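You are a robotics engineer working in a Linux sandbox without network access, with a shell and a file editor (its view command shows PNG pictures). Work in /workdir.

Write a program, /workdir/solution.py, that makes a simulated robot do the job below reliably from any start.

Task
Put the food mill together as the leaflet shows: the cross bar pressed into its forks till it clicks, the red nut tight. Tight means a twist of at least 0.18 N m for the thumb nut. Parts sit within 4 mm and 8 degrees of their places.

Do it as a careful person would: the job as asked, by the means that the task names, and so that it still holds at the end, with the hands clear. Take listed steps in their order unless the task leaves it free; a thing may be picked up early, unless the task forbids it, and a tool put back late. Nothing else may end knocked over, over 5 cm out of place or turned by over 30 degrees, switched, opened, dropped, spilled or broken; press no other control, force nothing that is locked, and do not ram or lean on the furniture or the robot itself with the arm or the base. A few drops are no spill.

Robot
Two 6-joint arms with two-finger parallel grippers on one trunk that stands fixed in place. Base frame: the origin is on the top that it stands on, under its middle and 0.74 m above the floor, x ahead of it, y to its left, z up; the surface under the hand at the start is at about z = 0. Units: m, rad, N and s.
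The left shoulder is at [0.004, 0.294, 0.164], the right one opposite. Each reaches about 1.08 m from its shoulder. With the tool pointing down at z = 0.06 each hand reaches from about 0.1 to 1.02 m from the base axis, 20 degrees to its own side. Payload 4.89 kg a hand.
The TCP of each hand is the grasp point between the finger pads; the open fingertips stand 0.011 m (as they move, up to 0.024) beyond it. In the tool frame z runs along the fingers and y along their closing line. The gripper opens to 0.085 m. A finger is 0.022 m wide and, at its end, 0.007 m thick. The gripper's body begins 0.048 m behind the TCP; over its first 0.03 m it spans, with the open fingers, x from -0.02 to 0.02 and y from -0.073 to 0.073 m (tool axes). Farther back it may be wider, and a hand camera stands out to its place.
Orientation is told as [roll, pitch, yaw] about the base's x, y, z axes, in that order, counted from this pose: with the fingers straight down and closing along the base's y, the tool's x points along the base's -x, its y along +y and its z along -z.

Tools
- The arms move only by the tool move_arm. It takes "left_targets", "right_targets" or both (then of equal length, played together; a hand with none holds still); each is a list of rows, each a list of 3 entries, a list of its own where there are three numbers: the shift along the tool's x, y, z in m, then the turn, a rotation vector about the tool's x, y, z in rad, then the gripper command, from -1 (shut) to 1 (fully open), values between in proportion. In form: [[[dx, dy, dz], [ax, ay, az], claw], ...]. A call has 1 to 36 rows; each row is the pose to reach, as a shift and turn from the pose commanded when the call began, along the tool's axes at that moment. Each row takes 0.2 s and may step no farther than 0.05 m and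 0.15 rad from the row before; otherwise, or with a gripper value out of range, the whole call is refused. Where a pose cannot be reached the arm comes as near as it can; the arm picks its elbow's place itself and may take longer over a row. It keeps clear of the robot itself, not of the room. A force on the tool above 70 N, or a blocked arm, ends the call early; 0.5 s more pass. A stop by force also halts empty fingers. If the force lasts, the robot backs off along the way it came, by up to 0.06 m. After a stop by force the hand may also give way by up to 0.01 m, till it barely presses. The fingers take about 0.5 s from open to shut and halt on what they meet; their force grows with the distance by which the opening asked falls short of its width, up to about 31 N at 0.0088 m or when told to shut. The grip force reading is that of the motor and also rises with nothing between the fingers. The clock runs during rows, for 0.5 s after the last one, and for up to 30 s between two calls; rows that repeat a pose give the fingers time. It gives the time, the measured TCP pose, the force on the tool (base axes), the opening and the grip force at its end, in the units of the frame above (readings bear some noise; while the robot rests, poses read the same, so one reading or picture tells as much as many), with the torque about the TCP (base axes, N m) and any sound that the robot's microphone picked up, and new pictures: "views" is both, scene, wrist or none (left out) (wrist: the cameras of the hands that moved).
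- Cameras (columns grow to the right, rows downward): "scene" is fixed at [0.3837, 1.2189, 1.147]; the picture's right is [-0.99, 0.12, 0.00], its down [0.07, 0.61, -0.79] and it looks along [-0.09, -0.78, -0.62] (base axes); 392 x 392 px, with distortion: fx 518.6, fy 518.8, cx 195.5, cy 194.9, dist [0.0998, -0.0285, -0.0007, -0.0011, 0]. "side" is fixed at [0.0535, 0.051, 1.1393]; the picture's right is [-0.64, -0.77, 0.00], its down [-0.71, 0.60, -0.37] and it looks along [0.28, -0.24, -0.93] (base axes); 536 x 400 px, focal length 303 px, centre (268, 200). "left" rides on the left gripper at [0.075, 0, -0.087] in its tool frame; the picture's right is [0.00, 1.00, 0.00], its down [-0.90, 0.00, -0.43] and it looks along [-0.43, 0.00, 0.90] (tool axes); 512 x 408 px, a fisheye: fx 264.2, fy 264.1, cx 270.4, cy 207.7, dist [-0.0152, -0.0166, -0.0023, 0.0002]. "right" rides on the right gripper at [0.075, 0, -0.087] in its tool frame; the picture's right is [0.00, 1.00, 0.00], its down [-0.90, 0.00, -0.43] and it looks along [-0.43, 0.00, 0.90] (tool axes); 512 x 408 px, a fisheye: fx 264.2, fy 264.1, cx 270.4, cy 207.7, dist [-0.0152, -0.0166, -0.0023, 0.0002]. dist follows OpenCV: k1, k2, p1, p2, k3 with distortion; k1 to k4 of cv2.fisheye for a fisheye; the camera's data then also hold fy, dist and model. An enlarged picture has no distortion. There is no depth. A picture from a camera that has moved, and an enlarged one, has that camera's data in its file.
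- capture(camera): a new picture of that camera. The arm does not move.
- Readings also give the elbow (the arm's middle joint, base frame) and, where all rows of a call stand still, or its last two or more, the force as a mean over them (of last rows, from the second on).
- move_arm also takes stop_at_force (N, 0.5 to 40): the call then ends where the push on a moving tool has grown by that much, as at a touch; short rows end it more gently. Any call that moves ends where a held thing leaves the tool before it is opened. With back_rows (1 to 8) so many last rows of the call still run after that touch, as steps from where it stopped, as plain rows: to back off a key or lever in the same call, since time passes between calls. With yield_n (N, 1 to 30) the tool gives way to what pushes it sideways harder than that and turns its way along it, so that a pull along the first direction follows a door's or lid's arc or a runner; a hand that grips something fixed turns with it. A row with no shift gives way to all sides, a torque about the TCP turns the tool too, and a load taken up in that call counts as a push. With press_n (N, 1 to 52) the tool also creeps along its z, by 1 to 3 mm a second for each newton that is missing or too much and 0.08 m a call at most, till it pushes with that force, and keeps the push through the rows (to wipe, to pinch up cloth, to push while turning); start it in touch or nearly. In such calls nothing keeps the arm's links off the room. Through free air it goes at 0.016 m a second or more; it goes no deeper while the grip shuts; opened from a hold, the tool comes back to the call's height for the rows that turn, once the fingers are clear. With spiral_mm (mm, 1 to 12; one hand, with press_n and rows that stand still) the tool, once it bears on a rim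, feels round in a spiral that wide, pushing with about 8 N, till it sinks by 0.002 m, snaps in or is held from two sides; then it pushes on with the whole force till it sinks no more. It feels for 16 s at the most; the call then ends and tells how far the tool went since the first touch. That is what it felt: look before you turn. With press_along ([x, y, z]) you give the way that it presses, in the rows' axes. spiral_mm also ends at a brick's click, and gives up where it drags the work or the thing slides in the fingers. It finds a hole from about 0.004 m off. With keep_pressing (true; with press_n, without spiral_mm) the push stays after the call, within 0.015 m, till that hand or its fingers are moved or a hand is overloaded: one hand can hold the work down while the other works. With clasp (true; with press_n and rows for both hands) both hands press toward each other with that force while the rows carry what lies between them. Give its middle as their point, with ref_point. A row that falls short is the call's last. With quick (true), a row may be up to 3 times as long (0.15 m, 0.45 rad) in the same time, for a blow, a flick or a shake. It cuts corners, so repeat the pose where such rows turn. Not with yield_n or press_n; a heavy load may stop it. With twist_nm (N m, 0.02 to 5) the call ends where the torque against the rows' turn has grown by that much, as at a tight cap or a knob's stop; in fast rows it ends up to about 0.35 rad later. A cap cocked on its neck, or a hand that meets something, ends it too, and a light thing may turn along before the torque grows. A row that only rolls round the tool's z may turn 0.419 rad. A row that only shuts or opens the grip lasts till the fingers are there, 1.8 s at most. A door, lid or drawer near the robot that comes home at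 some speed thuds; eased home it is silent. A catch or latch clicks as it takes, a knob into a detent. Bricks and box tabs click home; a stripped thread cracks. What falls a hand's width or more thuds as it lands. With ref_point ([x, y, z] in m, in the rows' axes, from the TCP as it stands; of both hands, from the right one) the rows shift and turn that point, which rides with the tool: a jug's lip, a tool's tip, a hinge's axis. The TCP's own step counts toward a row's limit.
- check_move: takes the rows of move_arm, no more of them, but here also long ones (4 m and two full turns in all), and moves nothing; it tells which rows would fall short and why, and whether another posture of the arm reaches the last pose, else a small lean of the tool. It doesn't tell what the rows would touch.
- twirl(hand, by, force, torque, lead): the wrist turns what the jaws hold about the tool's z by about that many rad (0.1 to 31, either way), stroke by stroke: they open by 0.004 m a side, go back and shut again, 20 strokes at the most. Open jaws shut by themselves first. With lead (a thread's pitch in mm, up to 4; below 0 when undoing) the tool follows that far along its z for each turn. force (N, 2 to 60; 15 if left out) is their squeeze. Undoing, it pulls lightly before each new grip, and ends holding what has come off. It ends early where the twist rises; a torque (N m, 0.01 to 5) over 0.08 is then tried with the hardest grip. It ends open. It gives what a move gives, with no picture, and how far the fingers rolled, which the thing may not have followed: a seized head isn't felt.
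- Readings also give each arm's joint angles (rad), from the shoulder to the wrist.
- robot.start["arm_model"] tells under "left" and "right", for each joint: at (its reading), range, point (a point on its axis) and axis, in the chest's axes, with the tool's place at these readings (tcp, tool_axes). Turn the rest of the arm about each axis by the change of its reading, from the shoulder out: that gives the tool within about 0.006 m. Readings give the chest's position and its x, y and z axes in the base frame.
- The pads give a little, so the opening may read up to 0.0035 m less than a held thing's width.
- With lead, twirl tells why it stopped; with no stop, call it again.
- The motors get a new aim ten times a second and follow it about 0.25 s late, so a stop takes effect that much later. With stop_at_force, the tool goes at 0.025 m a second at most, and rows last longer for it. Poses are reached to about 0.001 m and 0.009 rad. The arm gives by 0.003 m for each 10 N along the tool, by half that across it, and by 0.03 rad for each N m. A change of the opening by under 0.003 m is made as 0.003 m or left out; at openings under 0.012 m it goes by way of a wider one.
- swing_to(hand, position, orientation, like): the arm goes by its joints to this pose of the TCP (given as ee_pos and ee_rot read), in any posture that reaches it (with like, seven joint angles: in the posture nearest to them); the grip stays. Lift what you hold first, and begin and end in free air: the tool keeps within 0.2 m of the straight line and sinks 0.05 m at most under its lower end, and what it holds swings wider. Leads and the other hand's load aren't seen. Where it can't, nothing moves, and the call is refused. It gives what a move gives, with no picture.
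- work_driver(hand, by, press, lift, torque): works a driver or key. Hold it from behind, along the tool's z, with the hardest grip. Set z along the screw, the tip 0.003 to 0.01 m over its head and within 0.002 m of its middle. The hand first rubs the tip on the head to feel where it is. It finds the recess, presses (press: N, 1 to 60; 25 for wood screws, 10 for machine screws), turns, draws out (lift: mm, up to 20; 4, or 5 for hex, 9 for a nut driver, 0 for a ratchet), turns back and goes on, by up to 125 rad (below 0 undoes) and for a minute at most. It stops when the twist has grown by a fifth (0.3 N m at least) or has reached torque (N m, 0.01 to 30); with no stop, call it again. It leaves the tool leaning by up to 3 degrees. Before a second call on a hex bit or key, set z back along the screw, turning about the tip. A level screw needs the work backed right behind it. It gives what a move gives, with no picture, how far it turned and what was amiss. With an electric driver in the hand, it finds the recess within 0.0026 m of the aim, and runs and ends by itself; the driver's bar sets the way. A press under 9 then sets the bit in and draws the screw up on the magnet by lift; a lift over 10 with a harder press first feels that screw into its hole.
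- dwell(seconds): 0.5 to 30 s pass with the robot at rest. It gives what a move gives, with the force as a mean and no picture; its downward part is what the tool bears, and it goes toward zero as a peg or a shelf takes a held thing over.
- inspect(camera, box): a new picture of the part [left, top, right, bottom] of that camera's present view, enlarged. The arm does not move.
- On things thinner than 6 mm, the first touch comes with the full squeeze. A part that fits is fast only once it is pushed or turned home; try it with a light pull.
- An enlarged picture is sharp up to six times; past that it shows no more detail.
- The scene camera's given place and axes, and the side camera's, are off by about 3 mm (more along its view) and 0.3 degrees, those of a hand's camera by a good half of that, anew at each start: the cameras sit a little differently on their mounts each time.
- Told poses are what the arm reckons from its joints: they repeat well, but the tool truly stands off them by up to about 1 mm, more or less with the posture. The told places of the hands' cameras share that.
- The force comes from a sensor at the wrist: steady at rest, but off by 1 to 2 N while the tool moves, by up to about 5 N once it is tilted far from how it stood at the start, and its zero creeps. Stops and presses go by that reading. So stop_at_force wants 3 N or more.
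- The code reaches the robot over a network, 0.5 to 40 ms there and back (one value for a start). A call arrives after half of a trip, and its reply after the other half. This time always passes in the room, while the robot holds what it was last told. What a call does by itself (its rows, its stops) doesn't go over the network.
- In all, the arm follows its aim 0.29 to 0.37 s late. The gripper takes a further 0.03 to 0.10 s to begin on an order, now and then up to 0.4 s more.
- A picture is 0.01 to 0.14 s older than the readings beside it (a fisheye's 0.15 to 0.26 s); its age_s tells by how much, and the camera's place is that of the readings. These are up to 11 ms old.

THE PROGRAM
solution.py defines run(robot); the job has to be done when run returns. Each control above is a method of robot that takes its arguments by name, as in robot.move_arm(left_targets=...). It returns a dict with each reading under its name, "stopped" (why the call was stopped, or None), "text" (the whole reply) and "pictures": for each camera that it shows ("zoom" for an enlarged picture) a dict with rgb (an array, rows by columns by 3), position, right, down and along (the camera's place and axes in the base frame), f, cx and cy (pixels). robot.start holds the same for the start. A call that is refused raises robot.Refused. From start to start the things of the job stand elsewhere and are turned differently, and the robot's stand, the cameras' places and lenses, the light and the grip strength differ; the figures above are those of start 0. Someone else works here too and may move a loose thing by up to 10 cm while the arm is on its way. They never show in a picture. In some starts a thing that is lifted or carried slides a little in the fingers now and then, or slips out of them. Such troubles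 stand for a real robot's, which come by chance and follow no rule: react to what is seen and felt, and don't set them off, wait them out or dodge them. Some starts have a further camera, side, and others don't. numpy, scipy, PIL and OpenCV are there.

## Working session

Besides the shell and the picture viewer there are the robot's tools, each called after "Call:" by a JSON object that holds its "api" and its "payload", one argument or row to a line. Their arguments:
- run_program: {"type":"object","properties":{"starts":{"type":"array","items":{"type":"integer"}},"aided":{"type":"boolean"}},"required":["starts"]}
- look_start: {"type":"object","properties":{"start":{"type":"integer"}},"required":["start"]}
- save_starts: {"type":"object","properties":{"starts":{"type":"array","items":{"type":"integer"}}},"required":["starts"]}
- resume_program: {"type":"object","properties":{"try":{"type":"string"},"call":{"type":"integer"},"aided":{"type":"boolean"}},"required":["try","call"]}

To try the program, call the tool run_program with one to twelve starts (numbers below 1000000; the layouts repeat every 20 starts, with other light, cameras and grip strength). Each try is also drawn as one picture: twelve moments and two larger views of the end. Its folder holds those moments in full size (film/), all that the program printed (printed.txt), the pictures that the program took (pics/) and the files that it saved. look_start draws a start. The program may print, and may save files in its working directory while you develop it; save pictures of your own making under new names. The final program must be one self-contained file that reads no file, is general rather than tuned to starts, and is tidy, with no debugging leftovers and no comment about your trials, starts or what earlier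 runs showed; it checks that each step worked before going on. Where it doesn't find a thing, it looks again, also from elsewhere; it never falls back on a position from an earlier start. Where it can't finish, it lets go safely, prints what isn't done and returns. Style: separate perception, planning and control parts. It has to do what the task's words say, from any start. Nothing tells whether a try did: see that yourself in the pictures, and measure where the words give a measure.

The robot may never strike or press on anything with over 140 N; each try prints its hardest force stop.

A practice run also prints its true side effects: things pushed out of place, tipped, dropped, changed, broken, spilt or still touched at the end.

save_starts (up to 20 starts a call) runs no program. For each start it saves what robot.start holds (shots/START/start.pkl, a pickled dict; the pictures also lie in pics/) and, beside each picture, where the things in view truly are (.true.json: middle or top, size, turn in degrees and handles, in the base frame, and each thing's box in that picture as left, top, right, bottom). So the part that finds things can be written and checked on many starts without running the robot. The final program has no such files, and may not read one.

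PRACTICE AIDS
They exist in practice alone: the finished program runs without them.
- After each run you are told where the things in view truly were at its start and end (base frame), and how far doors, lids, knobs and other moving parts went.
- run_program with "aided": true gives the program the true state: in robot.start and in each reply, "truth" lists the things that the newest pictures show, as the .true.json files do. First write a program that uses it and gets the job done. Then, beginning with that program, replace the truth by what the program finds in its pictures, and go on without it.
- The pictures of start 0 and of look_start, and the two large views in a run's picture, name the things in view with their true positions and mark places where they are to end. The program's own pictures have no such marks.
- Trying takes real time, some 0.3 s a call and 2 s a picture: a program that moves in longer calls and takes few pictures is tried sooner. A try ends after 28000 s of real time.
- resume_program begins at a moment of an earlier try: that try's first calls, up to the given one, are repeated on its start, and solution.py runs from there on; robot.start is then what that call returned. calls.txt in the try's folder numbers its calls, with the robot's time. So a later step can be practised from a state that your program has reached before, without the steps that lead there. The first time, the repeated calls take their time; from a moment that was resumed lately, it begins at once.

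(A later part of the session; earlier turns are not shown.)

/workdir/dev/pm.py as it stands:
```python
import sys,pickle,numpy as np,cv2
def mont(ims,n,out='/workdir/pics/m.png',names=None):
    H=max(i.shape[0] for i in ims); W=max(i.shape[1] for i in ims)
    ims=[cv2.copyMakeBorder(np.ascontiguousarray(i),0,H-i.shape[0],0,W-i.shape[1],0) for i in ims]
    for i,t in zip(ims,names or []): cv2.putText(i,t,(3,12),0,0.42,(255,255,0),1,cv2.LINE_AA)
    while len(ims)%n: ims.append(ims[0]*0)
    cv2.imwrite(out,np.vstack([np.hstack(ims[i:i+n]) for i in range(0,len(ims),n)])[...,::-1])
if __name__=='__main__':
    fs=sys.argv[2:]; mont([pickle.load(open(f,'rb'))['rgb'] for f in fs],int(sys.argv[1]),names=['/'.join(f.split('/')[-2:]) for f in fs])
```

```bash
cd /workdir && sed -n 1480,2091p solution.py
```

```text
            links = room.posed(side, q, FULLY_OPEN).links(side)
            if not robot_hides(camera_eye(T), point + ring(0.04, 0, 6), [], links, 0).any():
                options.append((q[5], T))
    options.sort(key=lambda option: option[0])
    poses = [T for roll, T in options if abs(roll) < 2.3] or [T for _, T in options]
    return [poses[k] for k in np.linspace(0, len(poses) - 1, min(count, len(poses))).round().astype(int)]


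def plan_upright_work(room, poses, opening):
    """(arm, the other one's rest posture, index) for the best of these tool poses to come down on from above."""
    best, least = None, np.inf
    for side in SIDES:
        for rank, work in enumerate(rooms_with_idle_arm(room, side)):
            for index, T in enumerate(poses):
                gaps = work.least_gaps(side, [T @ rise(-LOOK_BACK), T], opening)
                cost = strain(side, T, gaps) + 0.15 * rank if (gaps > 0).all() else np.inf
                cost += 0.3 * distance(skeleton(side, room.joints[side])[0][0], T)
                if cost < least:
                    best, least = (side, work.joints[other(side)], index), cost
    if best is None:
        raise Trouble("no hand can get over the bowl")
    return best


def stop_pose(axis, azimuth, tilt):
    """Shut fingers, pointing at the shaft, in the way of the crank's knob."""
    return tool_pose(axis * (1, 1, 0) + 0.08 * ring(1, 0, 1, phase=azimuth)[0] + 0.16 * Z, azimuth, tilt)


def plan_tightening(room):
    """(turning arm, its grip's pose, the azimuth and tilt of the other hand that keeps the crank from turning)."""
    nut, best, least = room.things["nut"], None, np.inf
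    grips = [upright(nut, nut[2, 3]) @ grip_at(PARTS["nut"].pinches[0], yaw, 0).pose for yaw in rad(ALL_ROUND[1::2])]
    towards_handle = yaw_of(room.things["bowl"]) + rad(77)
    for side, tilt, turn_by in itertools.product(SIDES, rad((80, 70, 60)), rad(np.arange(-180, 180, 10))):
        holder, azimuth = other(side), towards_handle + turn_by
        stop = stop_pose(nut[:3, 3], azimuth, tilt)
        gaps = room.posed(side, REST_POSTURES[0], FULLY_OPEN).least_gaps(holder, [stop @ rise(-0.07), stop], 0)
        if (gaps < (0, 0.006, 0.02)).any():
            continue
        cost = strain(holder, stop, gaps) + 0.15 * abs(turn_by) + (rad(80) - tilt)
        joints = [(q, T) for q, T in ((solve_joints(side, T), T) for T in grips) if q is not None]
        if cost >= least or len(joints) < 9:
            continue
        work = room.without("nut", "paddle").posed(holder, solve_joints(holder, stop), 0)
        gaps = work.gaps(side, np.array([q for q, _ in joints]), 0.04)
        cost += 40 * max(-gaps[:, 0].min(), 0)
        start = joints[np.argmax(np.minimum(gaps[:, 0], 0.02) - [0.002 * abs(q[5]) for q, _ in joints])][1]
        above = work.least_gaps(side, [start @ rise(-LOOK_BACK)], 0.04)
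        if (gaps.min(0) > (-0.02, 0.003, 0)).all() and (above > 0.01).all() and cost < least:
            best, least = (side, inverse(nut) @ start, azimuth, tilt), cost
    if best is None:
        raise Trouble("no way to hold the crank while the nut is turned")
    return best


# =============================================================================
# Control
# =============================================================================

class Arms:
    """The robot's arms, grippers and hand cameras."""

    def __init__(self, robot):
        self.robot, self.reading = robot, dict(robot.start)
        self.claws = dict.fromkeys(SIDES, 1.0)
        self.mounts = {side: np.eye(4) for side in SIDES}
        self.sounds = []

    def tool(self, side):
        roll, tilt, yaw = self.reading[f"{side}_ee_rot"]
        return tool_pose(self.reading[f"{side}_ee_pos"], yaw, tilt, roll)

    def joints(self, side):
        return np.array(self.reading[f"{side}_joint angles"])[[0, 1, 3, 4, 5, 6]]

    def opening(self, side):
        return self.reading[f"{side}_opening"]

    def holds_something(self, side):
        return self.claws[side] == -1 and self.opening(side) > 0.0015

    def call(self, control, **arguments):
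        try:
            reply = getattr(self.robot, control)(**arguments)
        except self.robot.Refused as refusal:
            raise Trouble(f"{control} was refused: {refusal}") from None
        self.reading |= reply
        self.sounds += re.findall(r"\w+", " ".join(re.findall(r"^heard: (.*)$", reply["text"], re.MULTILINE)))
        return reply

    def play(self, side, steps, **options):
        """Run rows, given as poses in the present tool frame. Returns why the call was stopped, if it was."""
        rows = [[T[:3, 3].tolist(), rotvec_of(T).tolist(), self.claws[side]] for T in steps]
        return self.call("move_arm", **{f"{side}_targets": rows}, **options)["stopped"]

    def follow(self, side, poses):
        """Go through free air. A stretch that ends short, as it does after a push, is taken up once more."""
        again = False
        while poses:
            stretch, here = poses[:20], inverse(self.tool(side))
            stopped = self.play(side, [here @ T for T in stretch + stretch[-1:] * 2])
            if self.claws[side] == -1 and "left the tool" in (stopped or ""):
                raise Trouble(f"something slipped out of the {side} hand")
            if not stopped and distance(self.tool(side), stretch[-1]) < 0.005:
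                poses, again = poses[20:], False
            elif again or (stopped and "left the tool" not in stopped):
                raise Trouble(f"the {side} arm didn't get through: {stopped or 'it fell short'}")
            else:
                near = min(range(len(stretch)), key=lambda k: distance(self.tool(side), stretch[k]))
                poses, again = between(self.tool(side), stretch[near], ROW_SHIFT, ROW_TURN) + poses[near + 1:], True

    def go_straight(self, side, goal):
        self.follow(side, between(self.tool(side), goal, ROW_SHIFT, ROW_TURN))

    def feel(self, side, poses, force=5):
        """Go through the poses until something is touched. Tells whether the way was free."""
        here = inverse(self.tool(side))
        return not self.play(side, [here @ T for T in poses + poses[-1:]], stop_at_force=force)

    def feel_to(self, side, goal, slow=0.01, force=5):
        """The same on a straight line, slowly over its last stretch."""
        start = self.tool(side)
        late = pose(unit(start[:3, 3] - goal[:3, 3]) * min(slow, distance(start, goal))) @ goal
        return self.feel(side, between(start, late) + between(late, goal, 0.002), force)

    def press(self, side, force, **options):
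        """Push straight down with this force."""
        down = (self.tool(side)[:3, :3].T @ -Z).tolist()
        self.play(side, [np.eye(4)] * 12, press_n=force, press_along=down, **options)

    def weight(self, side):
        """What the tool bears at rest."""
        return -self.call("dwell", seconds=0.5)[f"{side}_ft_force"][2]

    def set_fingers(self, side, opening):
        """Open to this width, or shut with zero. Returns the opening reached."""
        claw = float(np.clip(2 * opening / FULLY_OPEN - 1, -1, 1))
        if claw != self.claws[side]:
            self.claws[side] = claw
            self.play(side, [np.eye(4)] * 3)
        return self.opening(side)

    def screw(self, side, torque, pitch):
        """Turn the held nut on for a while. Tells whether it came up to the torque."""
        reply = self.call("twirl", hand=side, by=20, lead=pitch, torque=torque)
        self.claws[side] = 2 * self.opening(side) / FULLY_OPEN - 1
        return "rose to the torque" in reply["text"]

    def look(self, side, links, spots=()):
        """The hand camera's wide view, then an enlarged one of each spot (point, radius) that lies in it."""
        def view(picture):
            return View(picture, self.tool(side), self.opening(side), self.mounts[side], links)

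        views = [view(self.call("capture", camera=side)["pictures"][side])]
        size = np.array(views[0].rgb.shape[1::-1])
        for point, radius in spots:
            middle, half = views[0].project(point), int(np.clip(radius / views[0].pixel_size(point), 43, 200))
            if views[0].holds(middle):
                corner = np.clip(middle.round() - half, 0, size - 2 * half).astype(int).tolist()
                box = corner + [c + 2 * half for c in corner]
                views.append(view(self.call("inspect", camera=side, box=box)["pictures"]["zoom"]))
        return views


# =============================================================================
# The job
# =============================================================================

# Tool poses to look from, given for the left hand as (position, yaw, tilt) in degrees.
SURVEY = [((0.28, 0.12, 0.4), 0, 14), ((0.36, 0.36, 0.42), 90, 10), ((0.33, 0.34, 0.42), 0, 10)]
FURTHER_LOOKOUTS = [((0.36, y, 0.33), yaw, tilt) for y in (0.15, 0.4, -0.1, 0.55)
                    for yaw, tilt in ((150, -5), (-60, 10), (0, -15))]
CLOSE_UPS = {"disc": ((0, 0, 0.003), 0.07), "paddle": ((0, 0, 0.03), 0.075), "bar": ((0, 0, 0.01), 0.04),
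             "crank": ((0, 0.033, 0.015), 0.058), "nut": ((0, 0, 0.012), 0.025)}
NUT_TORQUE, THREAD_PITCH_MM, TIGHT_NUT_SEAT, CLICKED_BAR_SEAT = 0.27, 1.0, 0.146, 0.116
MOST_TRIES = 14

Held = collections.namedtuple("Held", "side name grip")


class Explorer:
    """Gets the arms about and keeps the scene up to date."""

    def __init__(self, robot):
        self.arms, self.scene, self.held = Arms(robot), Scene(), None

    def room(self):
        return Room(dict(self.scene.things), self.scene.walls, {side: self.arms.joints(side) for side in SIDES},
                    {side: self.arms.opening(side) for side in SIDES})

    def try_to_go(self, side, goal):
        """Bring a hand to a pose. Tells whether there was a free way."""
        if distance(self.arms.tool(side), goal) < 0.003 and angle_between(self.arms.tool(side), goal) < 0.02:
            return True
        load = self.held.grip.load(self.held.name) if self.held and self.held.side == side else None
        way = self.room().route(side, goal, load)
        self.arms.follow(side, way)
        return bool(way)

    def go(self, side, goal):
        if not self.try_to_go(side, goal):
            raise Trouble(f"no free way for the {side} arm")

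    def rest(self, side, posture=REST_POSTURES[0]):
        self.go(side, skeleton(side, posture)[0][0])

    def make_way_for(self, side, posture=REST_POSTURES[0]):
        if not self.try_to_go(other(side), skeleton(other(side), posture)[0][0]):
            self.rest(side)
            self.rest(other(side), posture)

    def draw_back(self, side):
        """Take the hand out along its own axis, as far as is free."""
        T, opening = self.arms.tool(side), self.arms.opening(side)
        for back in (LOOK_BACK, 0.06, 0.04, 0.02):
            if (self.room().least_gaps(side, [T @ rise(-back)], opening) > -0.002).all():
                return self.arms.go_straight(side, T @ rise(-back))

    def look(self, side, *spots):
        return self.arms.look(side, self.room().links(side), spots)

    def close_up(self, name, T=None):
        point, radius = CLOSE_UPS[name]
        return apply(self.scene.things[name] if T is None else T, point), radius

    def wide_view(self, side):
        self.arms.set_fingers(side, FULLY_OPEN)
        return self.look(side)[0]

    def wide_views(self, lookouts):
        """Bring each hand in turn to these lookouts, yielding its view."""
        for side, sign in SIDES.items():
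            self.make_way_for(side)
            for position, yaw, tilt in lookouts:
                goal = tool_pose(np.array(position) * (1, sign, 1), sign * rad(yaw), rad(tilt))
                roomy = (self.room().least_gaps(side, [goal], FULLY_OPEN) > (0, 0.02, 0)).all()
                if roomy and self.try_to_go(side, goal):
                    yield self.wide_view(side)

    def bowl_views(self, side):
        """Views into the bowl with the hand turned several ways."""
        self.make_way_for(side)
        lookouts = plan_lookouts(self.room(), side, apply(self.scene.things["bowl"], 0.08 * Z), 3, 0.15)
        return [self.wide_view(side) for goal in lookouts if self.try_to_go(side, goal)]

    def survey(self, *needed):
        """Make sure of every loose thing, looking further while a needed one is missing."""
        views = list(self.wide_views(SURVEY))
        missing, further = self.scene.update(views), self.wide_views(FURTHER_LOOKOUTS)
        for name in (name for name in needed if name in missing):
            self.scene.things.pop(name, None)
            if name in PARTS and self.look_into_bowl(name):
                continue
            while name in missing:
                views.append(next(further, None))
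                if views[-1] is None:
                    raise Stuck(f"the {name} is nowhere to be seen")
                missing = self.scene.find_all(missing, views[-3:])

    def look_into_bowl(self, name):
        """Tells whether a lost part was found in the bowl or on it."""
        bowl = self.scene.things["bowl"]
        self.scene.things.pop(name, None)
        views = self.bowl_views("left" if bowl[1, 3] > 0 else "right")
        return self.scene.measure_bowl(views) and self.scene.find_in_bowl(name, views)

    def calibrate_camera(self, side):
        """Learn how the camera sits on its mount, from the bowl."""
        for _ in range(3):
            views = self.bowl_views(side)
            if not views:
                return
            mount, T = calibrate(SHAPES["bowl"], self.scene.things["bowl"], views)
            for view in views:
                view.mount = mount
            if all(judge(SHAPES["bowl"], T, [view], []).support > SEEN_WELL for view in views):
                self.arms.mounts[side] = mount
                return self.scene.put("bowl", T)
            if not self.scene.track("bowl", views[-1:]):
                self.survey("bowl")

    def review(self, name, views):
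        """Bring the scene up to date from close views of a loose thing."""
        before = dict(self.scene.things)
        lost = [name] * (not self.scene.track(name, views)) + self.scene.strays(views[0], name)
        if lost:
            raise Trouble(f"the {lost[0]} is gone from its place")
        for thing, T in before.items():
            if distance(T, self.scene.things[thing]) > 0.015:
                raise Moved(f"the {thing} has moved")

    def sits(self, name, side, height):
        """Look whether a part sits on the bowl's axis, level and at this height."""
        views = self.look(side, self.close_up(name))
        if not self.scene.measure_bowl(views[:1]):
            raise Trouble("the bowl is gone from its place")
        yaw = {"disc": 0.001, "nut": 0.15}.get(name, 0.06)
        lean = {"disc": 0.003, "bar": 0.01}.get(name, 0.03)
        spreads = (0.001, 0.001, 0.0002, lean, lean, yaw), (0.003, 0.003, 0.003, 0.05, 0.05, yaw)
        return self.scene.measure_fitted(name, views, spreads) and self.scene.is_seated(name, height)


class Handler(Explorer):
    """Takes parts, passes them on, sets them down and fits them."""

    def grasp(self, name, side, grip):
        """Shut the fingers on a part, looking at it twice on the way in."""
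        things = self.scene.things
        self.arms.set_fingers(side, grip.wide)
        self.go(side, things[name] @ grip.pose @ rise(-LOOK_BACK))
        for back in (0.035, 0):
            self.review(name, self.look(side, self.close_up(name)))
            grip = grip.cleared(things[name])
            if pick_strain(self.room(), side, name, things[name], grip) == np.inf:
                raise Moved(f"the {name} needs another grip")
            hold = things[name] @ grip.pose
            self.arms.go_straight(side, hold @ rise(-distance(hold, self.arms.tool(side))))
            if not self.arms.feel_to(side, hold @ rise(-back)):
                raise Trouble(f"the fingers met something on the way to the {name}")
        if abs(self.arms.set_fingers(side, 0) - grip.width) > 0.003:
            self.let_go(side, grip.wide)
            raise Trouble(f"the fingers missed the {name}")
        self.held = Held(side, name, grip)

    def let_go(self, side, opening):
        self.arms.set_fingers(side, opening)
        if self.held and self.held.side == side:
            self.held = None
        self.draw_back(side)

    def held_pose(self):
        return self.arms.tool(self.held.side) @ inverse(self.held.grip.pose)

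    def check_hold(self, *spots):
        """See how the held part lies in the fingers now. Returns whether it shows, and the views."""
        side, name, grip = self.held
        views = self.look(side, self.close_up(name, self.held_pose()), *spots)
        if not self.arms.holds_something(side):
            raise Trouble(f"the {name} slipped out of the {side} hand")
        found = grip_seen(name, views[:2], grip.pose)
        if found is not None:
            self.held = Held(side, name, Grip(found, grip.width))
        return found is not None, views

    def lift(self):
        side, name, _ = self.held
        T = self.scene.things.pop(name)
        goal = rise(lift_height(self.room(), name, T)) @ self.arms.tool(side)
        if not self.scene.is_by_bowl(T):
            self.arms.go_straight(side, goal)
        elif not self.arms.feel_to(side, goal, 0.001, 4):
            self.scene.put(name, self.held_pose())
            self.let_go(side, self.held.grip.wide)
            raise Trouble(f"the {name} doesn't come out freely")

    def hand_over(self):
        """Pass the held part to the other hand, which takes it from its upper side."""
        giver, name, grip = self.held
        T, second = plan_hand_over(self.room(), giver, name, grip)
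        self.go(giver, T @ grip.pose)
        self.check_hold()
        self.scene.put(name, self.held_pose())
        self.grasp(name, other(giver), second)
        self.let_go(giver, grip.wide)
        self.rest(giver)

    def set_down(self):
        """Leave the held part on a free spot of the table or, failing that, straight below."""
        side, name, grip = self.held
        self.scene.things.pop(name, None)
        spots = set_down_poses(self.room(), side, name, grip)
        T = next((T for T in spots if self.try_to_go(side, rise(0.035) @ T @ grip.pose)), None)
        if T is None:
            T = rise(-apply(self.held_pose(), SHAPES[name].points)[:, 2].min()) @ self.held_pose()
        elif self.check_hold()[0]:
            grip = self.held.grip
            self.arms.go_straight(side, rise(0.015) @ T @ grip.pose)
        self.arms.feel_to(side, rise(-0.001) @ T @ grip.pose, 0.016, 4)
        self.scene.put(name, self.held_pose())
        self.let_go(side, grip.wide)

    def free_hands(self):
        """Put down what is held and draw the hands back. Returns where a part was lost, if one was."""
        lost_at = None
        if self.held and not self.arms.holds_something(self.held.side):
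            self.scene.things.pop(self.held.name, None)
            lost_at, self.held = self.held_pose(), None
        for side in (side for side in SIDES if not self.held or self.held.side != side):
            if self.room().gaps(side, self.arms.joints(side), self.arms.opening(side))[0, 1:].min() < 0.012:
                self.draw_back(side)
        if self.held:
            self.set_down()
        return lost_at

    def aim(self):
        """Hold the part over the bowl and measure both. Returns the tool's way in, or None if either has moved."""
        side, name, grip = self.held
        options = placings(self.room(), side, name, self.scene.seat_of(name), grip, self.arms.tool(side))
        if not options:
            raise Trouble(f"this grip doesn't bring the {name} to its seat")
        T, host, before = options[0][1], HOSTS.get(name), self.scene.things["bowl"]
        top = self.scene.top_of(host) if host else T
        keys = apply(top, lathe([(0.005, 0), (0.006, -0.02)], 6) if host else ring(0.097, 0.07, 12))
        self.go(side, plan_hover(self.room(), side, name, T, grip, keys))
        shows, views = self.check_hold(*[(apply(top, -0.012 * Z), 0.025)] * bool(host))
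        if not shows:
            raise Trouble(f"the {name} isn't in the fingers as it was")
        load = [(SHAPES[name], self.held_pose())]
        if not self.scene.measure_bowl(views[:1], load) and not self.scene.track("bowl", views[:1]):
            raise Trouble("the bowl is gone from its place")
        if max(distance(before, self.scene.things["bowl"]), distance(grip.pose, self.held.grip.pose)) > 0.008:
            return None
        if host and not self.scene.measure_fitted(host, views[::2], [self.scene.play_of(host)], load):
            if host == self.scene.fitted[-1]:
                self.scene.fitted.pop()
            raise Trouble(f"the {host} doesn't show where it was fitted")
        seat = self.scene.seat_of(name)
        yaw = yaw_of(T) - yaw_of(seat)
        if name in ("bar", "crank"):
            yaw -= wrap(yaw, rad(PARTS[name].symmetry))
        return [T @ self.held.grip.pose for T in way_in(self.scene.things, name, seat @ turn(Z, yaw))]

    def insert(self):
        """Set the held part on its seat and let go."""
        for way in filter(None, (self.aim() for _ in range(4))):
            side, name, grip = self.held
            self.arms.go_straight(side, way[0])
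            slow = [T for A, B in zip(way[1:], way[2:]) for T in between(A, B, 0.002)]
            self.arms.feel(side, between(way[0], way[1]) + slow + [rise(-0.001) @ way[-1]], 4)
            deep_enough = way[-1][2, 3] + PARTS[name].slack
            if self.arms.tool(side)[2, 3] > deep_enough:
                self.arms.press(side, 8, spiral_mm=3)
            if self.arms.tool(side)[2, 3] < deep_enough:
                self.scene.put(name, way[-1] @ inverse(grip.pose))
                return self.let_go(side, grip.wide)
            self.arms.go_straight(side, rise(way[0][2, 3] - self.arms.tool(side)[2, 3]) @ self.arms.tool(side))
        raise Trouble(f"the {self.held.name} doesn't go in")


class Job(Handler):
    """The leaflet's steps."""

    def __init__(self, robot):
        super().__init__(robot)
        self.ready = self.clicked = self.threaded = self.tight = False
        self.tried = []

    def begin(self):
        for side, sign in SIDES.items() if not self.scene.things else ():
            T = self.arms.tool(side)
            self.arms.go_straight(side, rise(0.42 - T[2, 3]) @ T)
            self.arms.go_straight(side, tool_pose((0.33, 0.34 * sign, 0.42)))
        self.survey("bowl", "leaflet")
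        for side in SIDES:
            self.calibrate_camera(side)
        self.ready = True

    def reach_for(self, name):
        plan = plan_transfer(self.room(), name, self.scene.seat_of(name), self.tried)
        self.make_way_for(plan.side, plan.rest)
        self.tried.append((plan.side, self.scene.things[name] @ plan.grip.pose))
        self.grasp(name, plan.side, plan.grip)
        return plan

    def mount(self, name):
        """Bring a part to its seat, or to a spot from which that can be done."""
        if name not in self.scene.things:
            self.survey("bowl", name)
        if name in self.scene.fitted:
            return
        plan = self.reach_for(name)
        self.lift()
        if plan.aim == HAND_OVER:
            self.hand_over()
        if plan.aim != FIT:
            return self.set_down()
        self.arms.sounds.clear()
        self.insert()
        if not self.sits(name, plan.side, PARTS[name].seat):
            raise Trouble(f"the {name} doesn't sit right")
        self.scene.fitted.append(name)

    def holds_fast(self, name):
        """Try a fitted part with a light pull."""
        side = self.reach_for(name).side
        hold, weight = self.arms.tool(side), self.arms.weight(side)
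        self.arms.go_straight(side, rise(0.005) @ hold)
        pull = self.arms.weight(side) - weight
        self.arms.go_straight(side, hold)
        self.let_go(side, self.held.grip.wide)
        return pull > 3.5

    def click_bar(self):
        """Press the bar home with a fingertip on either side of the shaft."""
        opening, things = 0.03, self.scene.things
        grips = [tool_pose((0.01 + tip_reach(opening)) * Z, yaw) for yaw in rad((90, 270))]
        holds = [upright(things["bar"], PARTS["bar"].seat) @ grip for grip in grips]
        side, posture, k = plan_upright_work(self.room().without("bar"), holds, opening)
        self.make_way_for(side, posture)
        self.arms.set_fingers(side, opening)
        self.go(side, holds[k] @ rise(-0.06))
        if not self.sits("bar", side, PARTS["bar"].seat - 0.001):
            self.scene.fitted.remove("bar")
            raise Trouble("the bar doesn't lie in its forks")
        hold = upright(things["bar"], PARTS["bar"].seat) @ grips[k]
        self.arms.go_straight(side, rise(0.025) @ hold)
        self.arms.feel_to(side, rise(-0.005) @ hold, 0.013)
        for force in (20, 35, 50):
            last = "snap" in self.arms.sounds
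            self.arms.press(side, force)
            if last:
                break
        self.draw_back(side)
        if not self.sits("bar", side, CLICKED_BAR_SEAT):
            raise Trouble("the bar isn't down in its forks")
        self.clicked = "snap" in self.arms.sounds or self.holds_fast("bar")
        if not self.clicked:
            print("The bar doesn't catch this way up; turning it over.")
            self.scene.turn_over("bar")

    def tighten_nut(self):
        """Screw the nut down while the other hand keeps the crank from turning along."""
        side, grip, azimuth, tilt = plan_tightening(self.room())
        holder, things = other(side), self.scene.things
        self.make_way_for(holder)
        self.arms.set_fingers(holder, 0)
        stop = stop_pose(things["bowl"][:3, 3], azimuth, tilt)
        self.go(holder, stop @ rise(-0.07))
        if not self.arms.feel_to(holder, stop):
            raise Trouble("the hand met something on its way to the crank")
        self.arms.set_fingers(side, 0.04)
        self.go(side, things["nut"] @ grip @ rise(-0.06))
        if not self.sits("nut", side, things["nut"][2, 3]):
            self.scene.fitted.remove("nut")
            raise Trouble("the nut isn't on its thread")
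        self.threaded |= things["nut"][2, 3] - things["bowl"][2, 3] > TIGHT_NUT_SEAT + 0.0035
        hold = pose(things["nut"][:3, 3] - apply(self.arms.tool(side), inverse(grip)[:3, 3])) @ self.arms.tool(side)
        self.arms.go_straight(side, rise(0.03) @ hold)
        if not self.arms.feel_to(side, hold):
            raise Trouble("the fingers met something on the way to the nut")
        tight = any(self.arms.screw(side, NUT_TORQUE, THREAD_PITCH_MM) for _ in range(5))
        self.let_go(side, 0.045)
        self.arms.go_straight(holder, self.arms.tool(holder) @ rise(-0.07))
        things["nut"] = upright(things["nut"], TIGHT_NUT_SEAT)
        self.scene.follow_crank(self.look(side))
        self.tight = self.sits("nut", side, TIGHT_NUT_SEAT) and tight
        if not (tight or self.threaded):
            print("The nut doesn't catch this way up; turning it over.")
            self.scene.turn_over("nut")
        elif not self.tight:
            raise Trouble("the nut didn't come tight")

    def open_steps(self):
        """What is still to do, in order, as (words, the part in question, action)."""
        def fitting(name):
            return name in self.scene.fitted, f"fit the {name}", name, functools.partial(self.mount, name)

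        steps = [(self.ready, "find the parts", None, self.begin), fitting("disc"), fitting("paddle"), fitting("bar"),
                 (self.clicked, "click the bar home", "bar", self.click_bar), fitting("crank"), fitting("nut"),
                 (self.tight, "tighten the nut", "nut", self.tighten_nut)]
        return [step[1:] for step in steps if not step[0]]

    def recover(self, name):
        """After a mishap: free the hands and find out how things lie now."""
        last_place = self.free_hands()
        if not self.ready:
            return
        last_place = self.scene.things.get(name, last_place)
        if name not in self.scene.fitted and last_place is not None and self.scene.is_by_bowl(last_place):
            if self.look_into_bowl(name):
                return
        self.survey("bowl", name)

    def work(self):
        tries, mishap = collections.Counter(), False
        while self.open_steps():
            words, name, action = self.open_steps()[0]
            tries[words] += not mishap or 0.5
            if tries[words] > MOST_TRIES:
                raise Stuck(f"too many tries to {words}")
            try:
                if mishap:
                    self.recover(name)
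                else:
                    action()
                mishap = False
            except Trouble as trouble:
                print(f"Trying again: {trouble}.")
                mishap = mishap or self.held is not None or not isinstance(trouble, Moved)
                if not mishap and self.tried:
                    self.tried.pop()
            if words not in [step[0] for step in self.open_steps()]:
                print(f"Done: {words}.")
                self.tried.clear()

    def finish(self):
        self.free_hands()
        for side in SIDES:
            self.rest(side)


def run(robot):
    job = Job(robot)
    try:
        job.work()
    except Stuck as reason:
        print(f"Stopping: {reason}. Not done: {'; '.join(step[0] for step in job.open_steps())}.")
    try:
        job.finish()
    except Trouble as trouble:
        print(f"The hands may not be clear: {trouble}.")
```

```bash
cd /workdir && cat dev/debug.py; cat dev/lib.py; cat dev/sf.py; cat dev/build.sh; cat dev/exp.sh; ls dev
```

```text
# ---- development hooks ----
import pickle as _pk, time as _tm
np.set_printoptions(precision=1,suppress=True,linewidth=200)
_LOG=open('log.txt','w'); _N=[0]; _CALLS=[0]
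def _log(*a): print(*a,file=_LOG,flush=True)
_print=print
def print(*a,**k):
    _print(*a,**k)
    if 'file' not in k: _print('##',*a,file=_LOG,flush=True)
def _pr(T): return 'p=%s r=%s'%(T[:3,3]*1e3,np.degrees(rotvec_of(T)))
_NAME={id(s):n for n,s in SHAPES.items()}
_VIEWS={}
def _vid(v):
    if not hasattr(v,'vid'):
        v.vid=len(_VIEWS); _VIEWS[v.vid]=1
        _pk.dump(dict(png=cv2.imencode('.png',v.rgb,[cv2.IMWRITE_PNG_COMPRESSION,1])[1],**{k:getattr(v,k) for k in('focal','middle','fisheye','told','hand','mount','links')},opening=v.opening),open('v%03d.pkl'%v.vid,'wb'))
    return v.vid
_vinit=View.__init__
def _vi(self,picture,hand,opening,mount,links):
    _vinit(self,picture,hand,opening,mount,links); self.opening=opening; _vid(self)
View.__init__=_vi
_FITS=open('fits.pkl','wb')
_fit=fit
def fit(shape,guess,views,spread,blockers=(),frame=None):
    r=_fit(shape,guess,views,spread,blockers,frame); _N[0]+=1; F=guess if frame is None else frame
    n=_NAME.get(id(shape),'?')
    _log('  fit%d %s v%s sup %.2f %s | d %s'%(_N[0],n,[_vid(v) for v in views],r.support,_pr(r.pose),_pr(inverse(F)@r.pose@inverse(guess)@F)))
    _pk.dump(dict(n=_N[0],name=n,guess=guess,views=[_vid(v) for v in views],mounts=[v.mount for v in views],spread=spread,blockers=[(_NAME.get(id(s)),T) for s,T in blockers],frame=frame,pose=r.pose,support=r.support),_FITS); _FITS.flush()
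    return r
_call=Arms.call
def _c(self,control,**kw):
    r=_call(self,control,**kw); _CALLS[0]+=1
    if control in('capture','inspect'): return r
    side=kw.get('hand') or ('left' if 'left_targets' in kw else 'right')
    extra=[l for l in r['text'].split('\n') if l and not l.startswith(('left_','right_','chest','time')) and 'joints allow' not in l]
    rows=kw.get(side+'_targets',[])
    _log('c%d t%.0f %s %s n%d %s p=%s F=%s open=%.1f %s'%(_CALLS[0],r['time'],control[:4],side[0],len(rows),{k:v for k,v in kw.items() if 'targets' not in k and k not in('press_along','hand')} or '',np.array(r[side+'_ee_pos'])*1e3,np.array(r[side+'_ft_force']),r[side+'_opening']*1e3,' | '.join(extra)[:330]))
    if 'truth' in r and r['truth']!=getattr(self,'_tr',None): self._tr=r['truth']
    return r
Arms.call=_c
def _wrap(cls,name):
    f=getattr(cls,name)
    def g(self,*a,**k):
        _log('>',name,*[x for x in a if isinstance(x,str)]); t=_tm.time()
        return f(self,*a,**k)
    setattr(cls,name,g)
for _n in 'survey calibrate_camera grasp set_down aim insert sits mount free_hands click_bar tighten_nut hand_over look_into_bowl recover holds_fast'.split():
    if hasattr(Job,_n): _wrap(Job,_n)
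_pt=plan_transfer
def plan_transfer(*a):
    t=_tm.time(); b=_pt(*a); _log('  plan',a[1],b.side,b.aim,'rest',b.rest[:2],'tilt %.0f'%np.degrees(np.arcsin(b.grip.pose[2,0])),'grip',b.grip.pose[:3,3]*1e3,'%.1fs'%(_tm.time()-t)); return b
_cal=calibrate
def calibrate(*a):
    m,T=_cal(*a); _log('  mount',_pr(inverse(pose(CAMERA_PLACE))@m@pose(CAMERA_PLACE)),'bowl',_pr(T),len(a[2])); return m,T
_route=Room.route
_RN=[0]
def _r(self,side,goal,load=None):
    t=_tm.time(); w=_route(self,side,goal,load)
    if not w or _tm.time()-t>8:
        _RN[0]+=1; _log('  route%d'%_RN[0],side,'FAILED' if not w else 'slow','%.0fs'%(_tm.time()-t),_pr(goal))
        _pk.dump(dict(things=self.things,walls=self.walls,joints=self.joints,openings=self.openings,side=side,goal=goal,load=load),open('route%d.pkl'%_RN[0],'wb'))
    return w
Room.route=_r
_work=Job.work
def _w(self):
    try: _work(self)
    finally:
        _pk.dump(dict(things=self.scene.things,fitted=self.scene.fitted,edges=self.scene.edges,walls=self.scene.walls,mounts=self.arms.mounts),open('state.pkl','wb'))
Job.work=_w
_mount=Job.mount
_SN=[0]
def _m(self,name):
    _SN[0]+=1; _log('  state%d'%_SN[0],'after c%d'%_CALLS[0])
    _pk.dump(dict(things=self.scene.things,fitted=self.scene.fitted,edges=self.scene.edges,walls=self.scene.walls,mounts=self.arms.mounts,joints={s:self.arms.joints(s) for s in SIDES}),open('state%d.pkl'%_SN[0],'wb'))
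    return _mount(self,name)
Job.mount=_m
import glob,pickle,sys,time,os
sys.path.insert(0,'/workdir/dev')
for f in sorted(glob.glob('/workdir/src/[a-f]*.py')): exec(compile(open(f).read(),f,'exec'))
from pm import mont
np.set_printoptions(precision=4,suppress=True,linewidth=200)
CAMERA_AXIS=np.array([-0.4304,0,0.9026])
R0=np.diag([-1.,1,-1])
def oldview(f,side='left',opening=None,mount=None,wide=None):
    p=pickle.load(open(f,'rb'))
    if 'tcp' not in p and os.path.exists(f.rsplit('_z',1)[0]+'.pkl'): q=pickle.load(open(f.rsplit('_z',1)[0]+'.pkl','rb'))
    else: q=p
    if 'tcp' in q:
        H=pose(q['tcp']); H[:3,:3]=q['R']
    else:
        # from the camera
        C=np.eye(4); C[:3,:3]=np.c_[q['right'],q['down'],q['along']]; C[:3,3]=q['position']
        L=np.eye(4); L[:3,:3]=np.c_[Y,np.cross(CAMERA_AXIS,Y),CAMERA_AXIS]; L[:3,3]=CAMERA_PLACE
        H=C@inverse(L); u,_,v=np.linalg.svd(H[:3,:3]); H[:3,:3]=u@v
    v=View(p,H,opening if opening is not None else p.get('opening',0.085),np.eye(4) if mount is None else mount,[]); v.src=p; v.name=f
    return v
NAMES={'food mill bowl':'bowl','sieve disc':'disc','paddle':'paddle','mill crank':'crank','cross bar':'bar','thumb nut':'nut','leaflet':'leaflet'}
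def truths(lst):
    out={}
    for t in lst:
        n=NAMES.get(t['name'],'stand' if 'stand' in t['name'] else None)
        if n is None: continue
        T=pose([*t['centre'][:2],t['foot_top_z'][0]],Z*rad(t['yaw']))
        if n=='bowl': T=T@pose(-0.045*Y)
        if n=='crank': T=T@pose(-0.036*Y)
        out[n]=T
    return out
def overlay(view,items,blockers=(),k=1,crop=None,col=(255,0,255)):
    im=cv2.resize(view.rgb,None,fx=k,fy=k,interpolation=cv2.INTER_CUBIC)
    for shape,T in items:
        o=Outline(view,shape,T,list(blockers))
        if not len(o.points): continue
        px,_=o.trace(inverse(view.camera())@T); ag=o.agreement(inverse(view.camera())@T,view.edges)
        for u,a in zip((px+0.5)*k-0.5,ag): cv2.circle(im,(int(round(u[0]*16)),int(round(u[1]*16))),14,(0,255,0) if a>0.35 else col,-1,cv2.LINE_AA,4)
    return im
def pr(T): return 'p=%s r=%s'%(np.round(T[:3,3]*1e3,1),np.round(np.degrees(rotvec_of(T)),1))
def tool_of(read,side):
    T=pose(read[side+'_ee_pos']); T[:3,:3]=Rotation.from_euler('xyz',read[side+'_ee_rot']).as_matrix()@R0; return T
def survey_views(d):
    out=[]
    for side in SIDES:
        for k in range(3):
            v=oldview(f'{d}/{side}{k}.pkl'); other='right' if side=='left' else 'left'; s=SIDES[other]
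            q=solve_joints(side,v.hand,0.3)
            H=pose((0.33,0.34*s,0.42)); H[:3,:3]=Rotation.from_euler('y',rad(10) if other=='left' else 0).as_matrix()@R0
            q2=solve_joints(other,H,0.3)
            links=[(a[0],b[0],r) for a,b,r in skeleton(side,q)[1][:6]+skeleton(other,q2)[1]]+MAST
            v.links=links; v.side=side; out.append(v)
    return out
def survey_truth(d):
    tr={}
    for side in SIDES:
        for k in range(3): tr.update(truths(pickle.load(open(f'{d}/{side}{k}.pkl','rb'))['read']['truth']))
    return tr
DIRS=sorted(glob.glob('/workdir/runs/01[67]_start*'),key=lambda d:int(d.split('start')[1])%20)
def run_view(d,vid,mount=None):
    p=pickle.load(open(f'{d}/v{vid:03d}.pkl','rb')); v=View.__new__(View)
    v.rgb=cv2.imdecode(p['png'],1)
    for k in('focal','middle','fisheye','told','hand','mount','links'): setattr(v,k,p[k])
    if mount is not None: v.mount=mount
    v.opening=p['opening']; v.fingers=hand_shape(round(p['opening']*1000)); return v
def run_fits(d):
    out={}; f=open(f'{d}/fits.pkl','rb')
    while True:
        try: r=pickle.load(f)
        except EOFError: return out
        out[r['n']]=r
def fit_args(d,r):
    return SHAPES[r['name']],r['guess'],[run_view(d,v,m) for v,m in zip(r['views'],r['mounts'])],r['spread'],[(SHAPES[n],T) for n,T in r['blockers'] if n],r['frame']
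def show(ims,cols=3,size=420,out='/workdir/pics/m.png'):
    t=[]
    for im in ims:
        s=size/max(im.shape[:2]); im=cv2.resize(im,None,fx=s,fy=s,interpolation=cv2.INTER_AREA if s<1 else cv2.INTER_CUBIC)
        c=np.zeros((size,size,3),np.uint8); c[:im.shape[0],:im.shape[1]]=im[:size,:size]; t.append(c)
    cols=min(cols,len(t))
    while len(t)%cols: t.append(np.zeros((size,size,3),np.uint8))
    cv2.imwrite(out,np.vstack([np.hstack(t[k:k+cols]) for k in range(0,len(t),cols)])[...,::-1])
def first_scene(d):
    n=len(next(iter(run_fits(d).values()))['views'])
    vs=[run_view(d,k) for k in range(n)]
    s=Scene(); miss=s.find_all(list(PATTERNS),vs); return s,vs,miss
Room.including=lambda self,**things: replace(self,things=self.things|things)
# sf.py run:fit[:viewindex] ... | run:vN
exec(open('/workdir/dev/lib.py').read())
ims=[]
for a in sys.argv[1:]:
    p=a.split(':'); d=glob.glob(f'/workdir/runs/*{p[0]}')[-1] if not os.path.isdir(p[0]) else p[0]
    d=sorted(glob.glob(f'/workdir/runs/*{p[0]}'))[-1]
    if p[1][0]=='v': im=run_view(d,int(p[1][1:])).rgb.copy()
    else:
        r=run_fits(d)[int(p[1])]; s,g,vs,sp,bl,fr=fit_args(d,r); v=vs[int(p[2]) if len(p)>2 else -1]
        im=overlay(v,[(s,r['pose'])],bl)
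    cv2.putText(im,a,(3,14),0,0.5,(255,255,0),1); ims.append(im)
show(ims,3 if len(ims)!=4 else 2)
cd /workdir; cat src/[a-f]*.py > solution.py; if [ "$1" != final ]; then cat dev/debug.py >> solution.py; fi; python -m py_compile solution.py && wc -l solution.py
# exp.sh NAME STATEFILE
cd /workdir; cat src/[a-f]*.py dev/debug.py dev/xlib.py > solution.py; python -c "print('STATE=',repr(open('$2','rb').read()))" >> solution.py; cat dev/$1.py >> solution.py; python -m py_compile solution.py
base.py
build.sh
c1.py
debug.py
dims.py
exp.sh
h1.py
k1.py
k2.py
k3.py
lg.sh
lib.py
mast.py
meas.py
mont.py
mover.py
offs.py
pm.py
rf.py
sf.py
sub.py
t1.py
t10.py
t11.py
t12.py
t13.py
t14.py
t15.py
t16.py
t17.py
t18.py
t19.py
t19b.py
t2.py
t20.py
t21.py
t22.py
t23.py
t24.py
t25.py
t26.py
t27.py
t28.py
t29.py
t3.py
t4.py
t5.py
t6.py
t7.py
t8.py
t9.py
topviews.py
unused.py
x_nut.py
x_odd.py
x_odd2.py
x_pin.py
x_pin2.py
x_pin3.py
x_pull.py
xlib.py
```

```bash
cd /workdir && head -c 3000 runs/043_start105/calls.txt; echo; cat runs/043_start105/pics/009_left.json | head -60; cat runs/043_start105/printed.txt | head
```

```text
1 1.5 s move_arm
2 4.0 s move_arm
3 5.7 s move_arm
4 8.0 s move_arm
5 10.3 s move_arm
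6 13.0 s move_arm
7 13.1 s capture
8 17.2 s move_arm
9 17.2 s capture
10 21.4 s move_arm
11 21.4 s capture
12 23.7 s move_arm
13 26.7 s move_arm
14 26.7 s capture
15 30.8 s move_arm
16 30.9 s capture
17 35.0 s move_arm
18 35.0 s capture
19 67.3 s move_arm
20 72.5 s move_arm
21 75.0 s move_arm
22 75.0 s capture
23 80.2 s move_arm
24 80.2 s capture
25 85.4 s move_arm
26 86.9 s move_arm
27 86.9 s capture
28 91.5 s move_arm
29 96.7 s move_arm
30 99.5 s move_arm
31 99.6 s capture
32 104.7 s move_arm
33 104.8 s capture
34 109.9 s move_arm
35 111.4 s move_arm
36 111.4 s capture
37 115.9 s move_arm
38 118.8 s move_arm
39 118.8 s capture
40 123.0 s move_arm
41 123.0 s capture
42 127.1 s move_arm
43 127.2 s capture
44 129.5 s move_arm
45 132.4 s move_arm
46 132.4 s capture
47 136.6 s move_arm
48 136.6 s capture
49 140.7 s move_arm
50 140.8 s capture
51 156.1 s move_arm
52 159.1 s move_arm
53 159.1 s capture
54 163.2 s move_arm
55 163.2 s capture
56 167.4 s move_arm
57 167.4 s capture
58 169.8 s move_arm
59 172.7 s move_arm
60 172.7 s capture
61 176.9 s move_arm
62 176.9 s capture
63 181.0 s move_arm
64 181.1 s capture
65 197.2 s move_arm
66 200.1 s move_arm
67 200.1 s capture
68 204.3 s move_arm
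69 204.3 s capture
70 208.4 s move_arm
71 208.5 s capture
72 210.8 s move_arm
73 213.7 s move_arm
74 213.8 s capture
75 217.9 s move_arm
76 217.9 s capture
77 222.1 s move_arm
78 222.1 s capture
79 238.2 s move_arm
80 241.1 s move_arm
81 241.1 s capture
82 245.3 s move_arm
83 245.3 s capture
84 249.4 s move_arm
85 249.5 s capture
86 251.8 s move_arm
87 254.7 s move_arm
88 254.8 s capture
89 258.9 s move_arm
90 258.9 s capture
91 263.1 s move_arm
92 263.1 s capture
93 279.8 s move_arm
94 282.7 s move_arm
95 282.7 s capture
96 286.9 s move_arm
97 286.9 s capture
98 291.0 s move_arm
99 291.0 s capture
100 293.4 s move_arm
101 296.3 s move_arm
102 296.3 s capture
103 300.5 s move_arm
104 300.5 s capture
105 304.6 s move_arm
106 304.7 s capture
107 321.1 s move_arm
108 324.0 s move_arm
109 324.1 s capture
110 328.2 s move_arm
111 328.2 s capture
112 332.4 s move_arm
113 332.4 s capture
114 334.8 s move_arm
115 337.7 s move_arm
116 337.7 s capture
117 341.9 s move_arm
118 341.9 s capture
119 346.1 s move_arm
120 346.1 s capture
121 363.3 s move_arm
122 366.2 s move_arm
123 366.3 s capture
124 370.4 s move_arm
125 370.4 s capture
126 374.6 s move_arm
127 374.6 s capture
128 377.0 s move_arm
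129 379.9 s move_arm
130 379.9 s capture
131 384.1 s move_arm
132 384.1 s capture
133 388.2 s move_arm
134 388.3 s capture
135 405.1 s move_arm
136 408.0 s move_arm
137 408.0 s capture
138 412.2 s move_arm
139 412.2 s capture
140 416.3 s move_arm
141 416.4 s capture
142 418.7 s move_arm
143 421.6 s move_arm
144 421.7 s capture
145 425.8 s move_arm
146 425.8 s capture
147 430.0 s move_arm
148 430.0 s capture
149 446.9 s move_arm
150 449.8 s move_arm
151 449.8 s capture
152 454.0 s move_arm
153 454.0 s 
{"position": [0.2286, 0.1205, 0.503], "right": [-0.0051, 1.0, -0.002], "down": [0.9802, 0.0054, 0.1981], "along": [0.1981, -0.001, -0.9802], "f": 264.2, "cx": 270.4, "cy": 207.7, "fy": 264.1, "dist": [-0.0152, -0.0166, -0.0023, 0.0002], "model": "fisheye", "age_s": 0.242}Done: find the parts.
Trying again: no hand can get at the disc.
Trying again: no hand can get at the disc.
Trying again: no hand can get at the disc.
Trying again: no hand can get at the disc.
Trying again: no hand can get at the disc.
Trying again: no hand can get at the disc.
Trying again: no hand can get at the disc.
Trying again: no hand can get at the disc.
Trying again: no hand can get at the disc.
```

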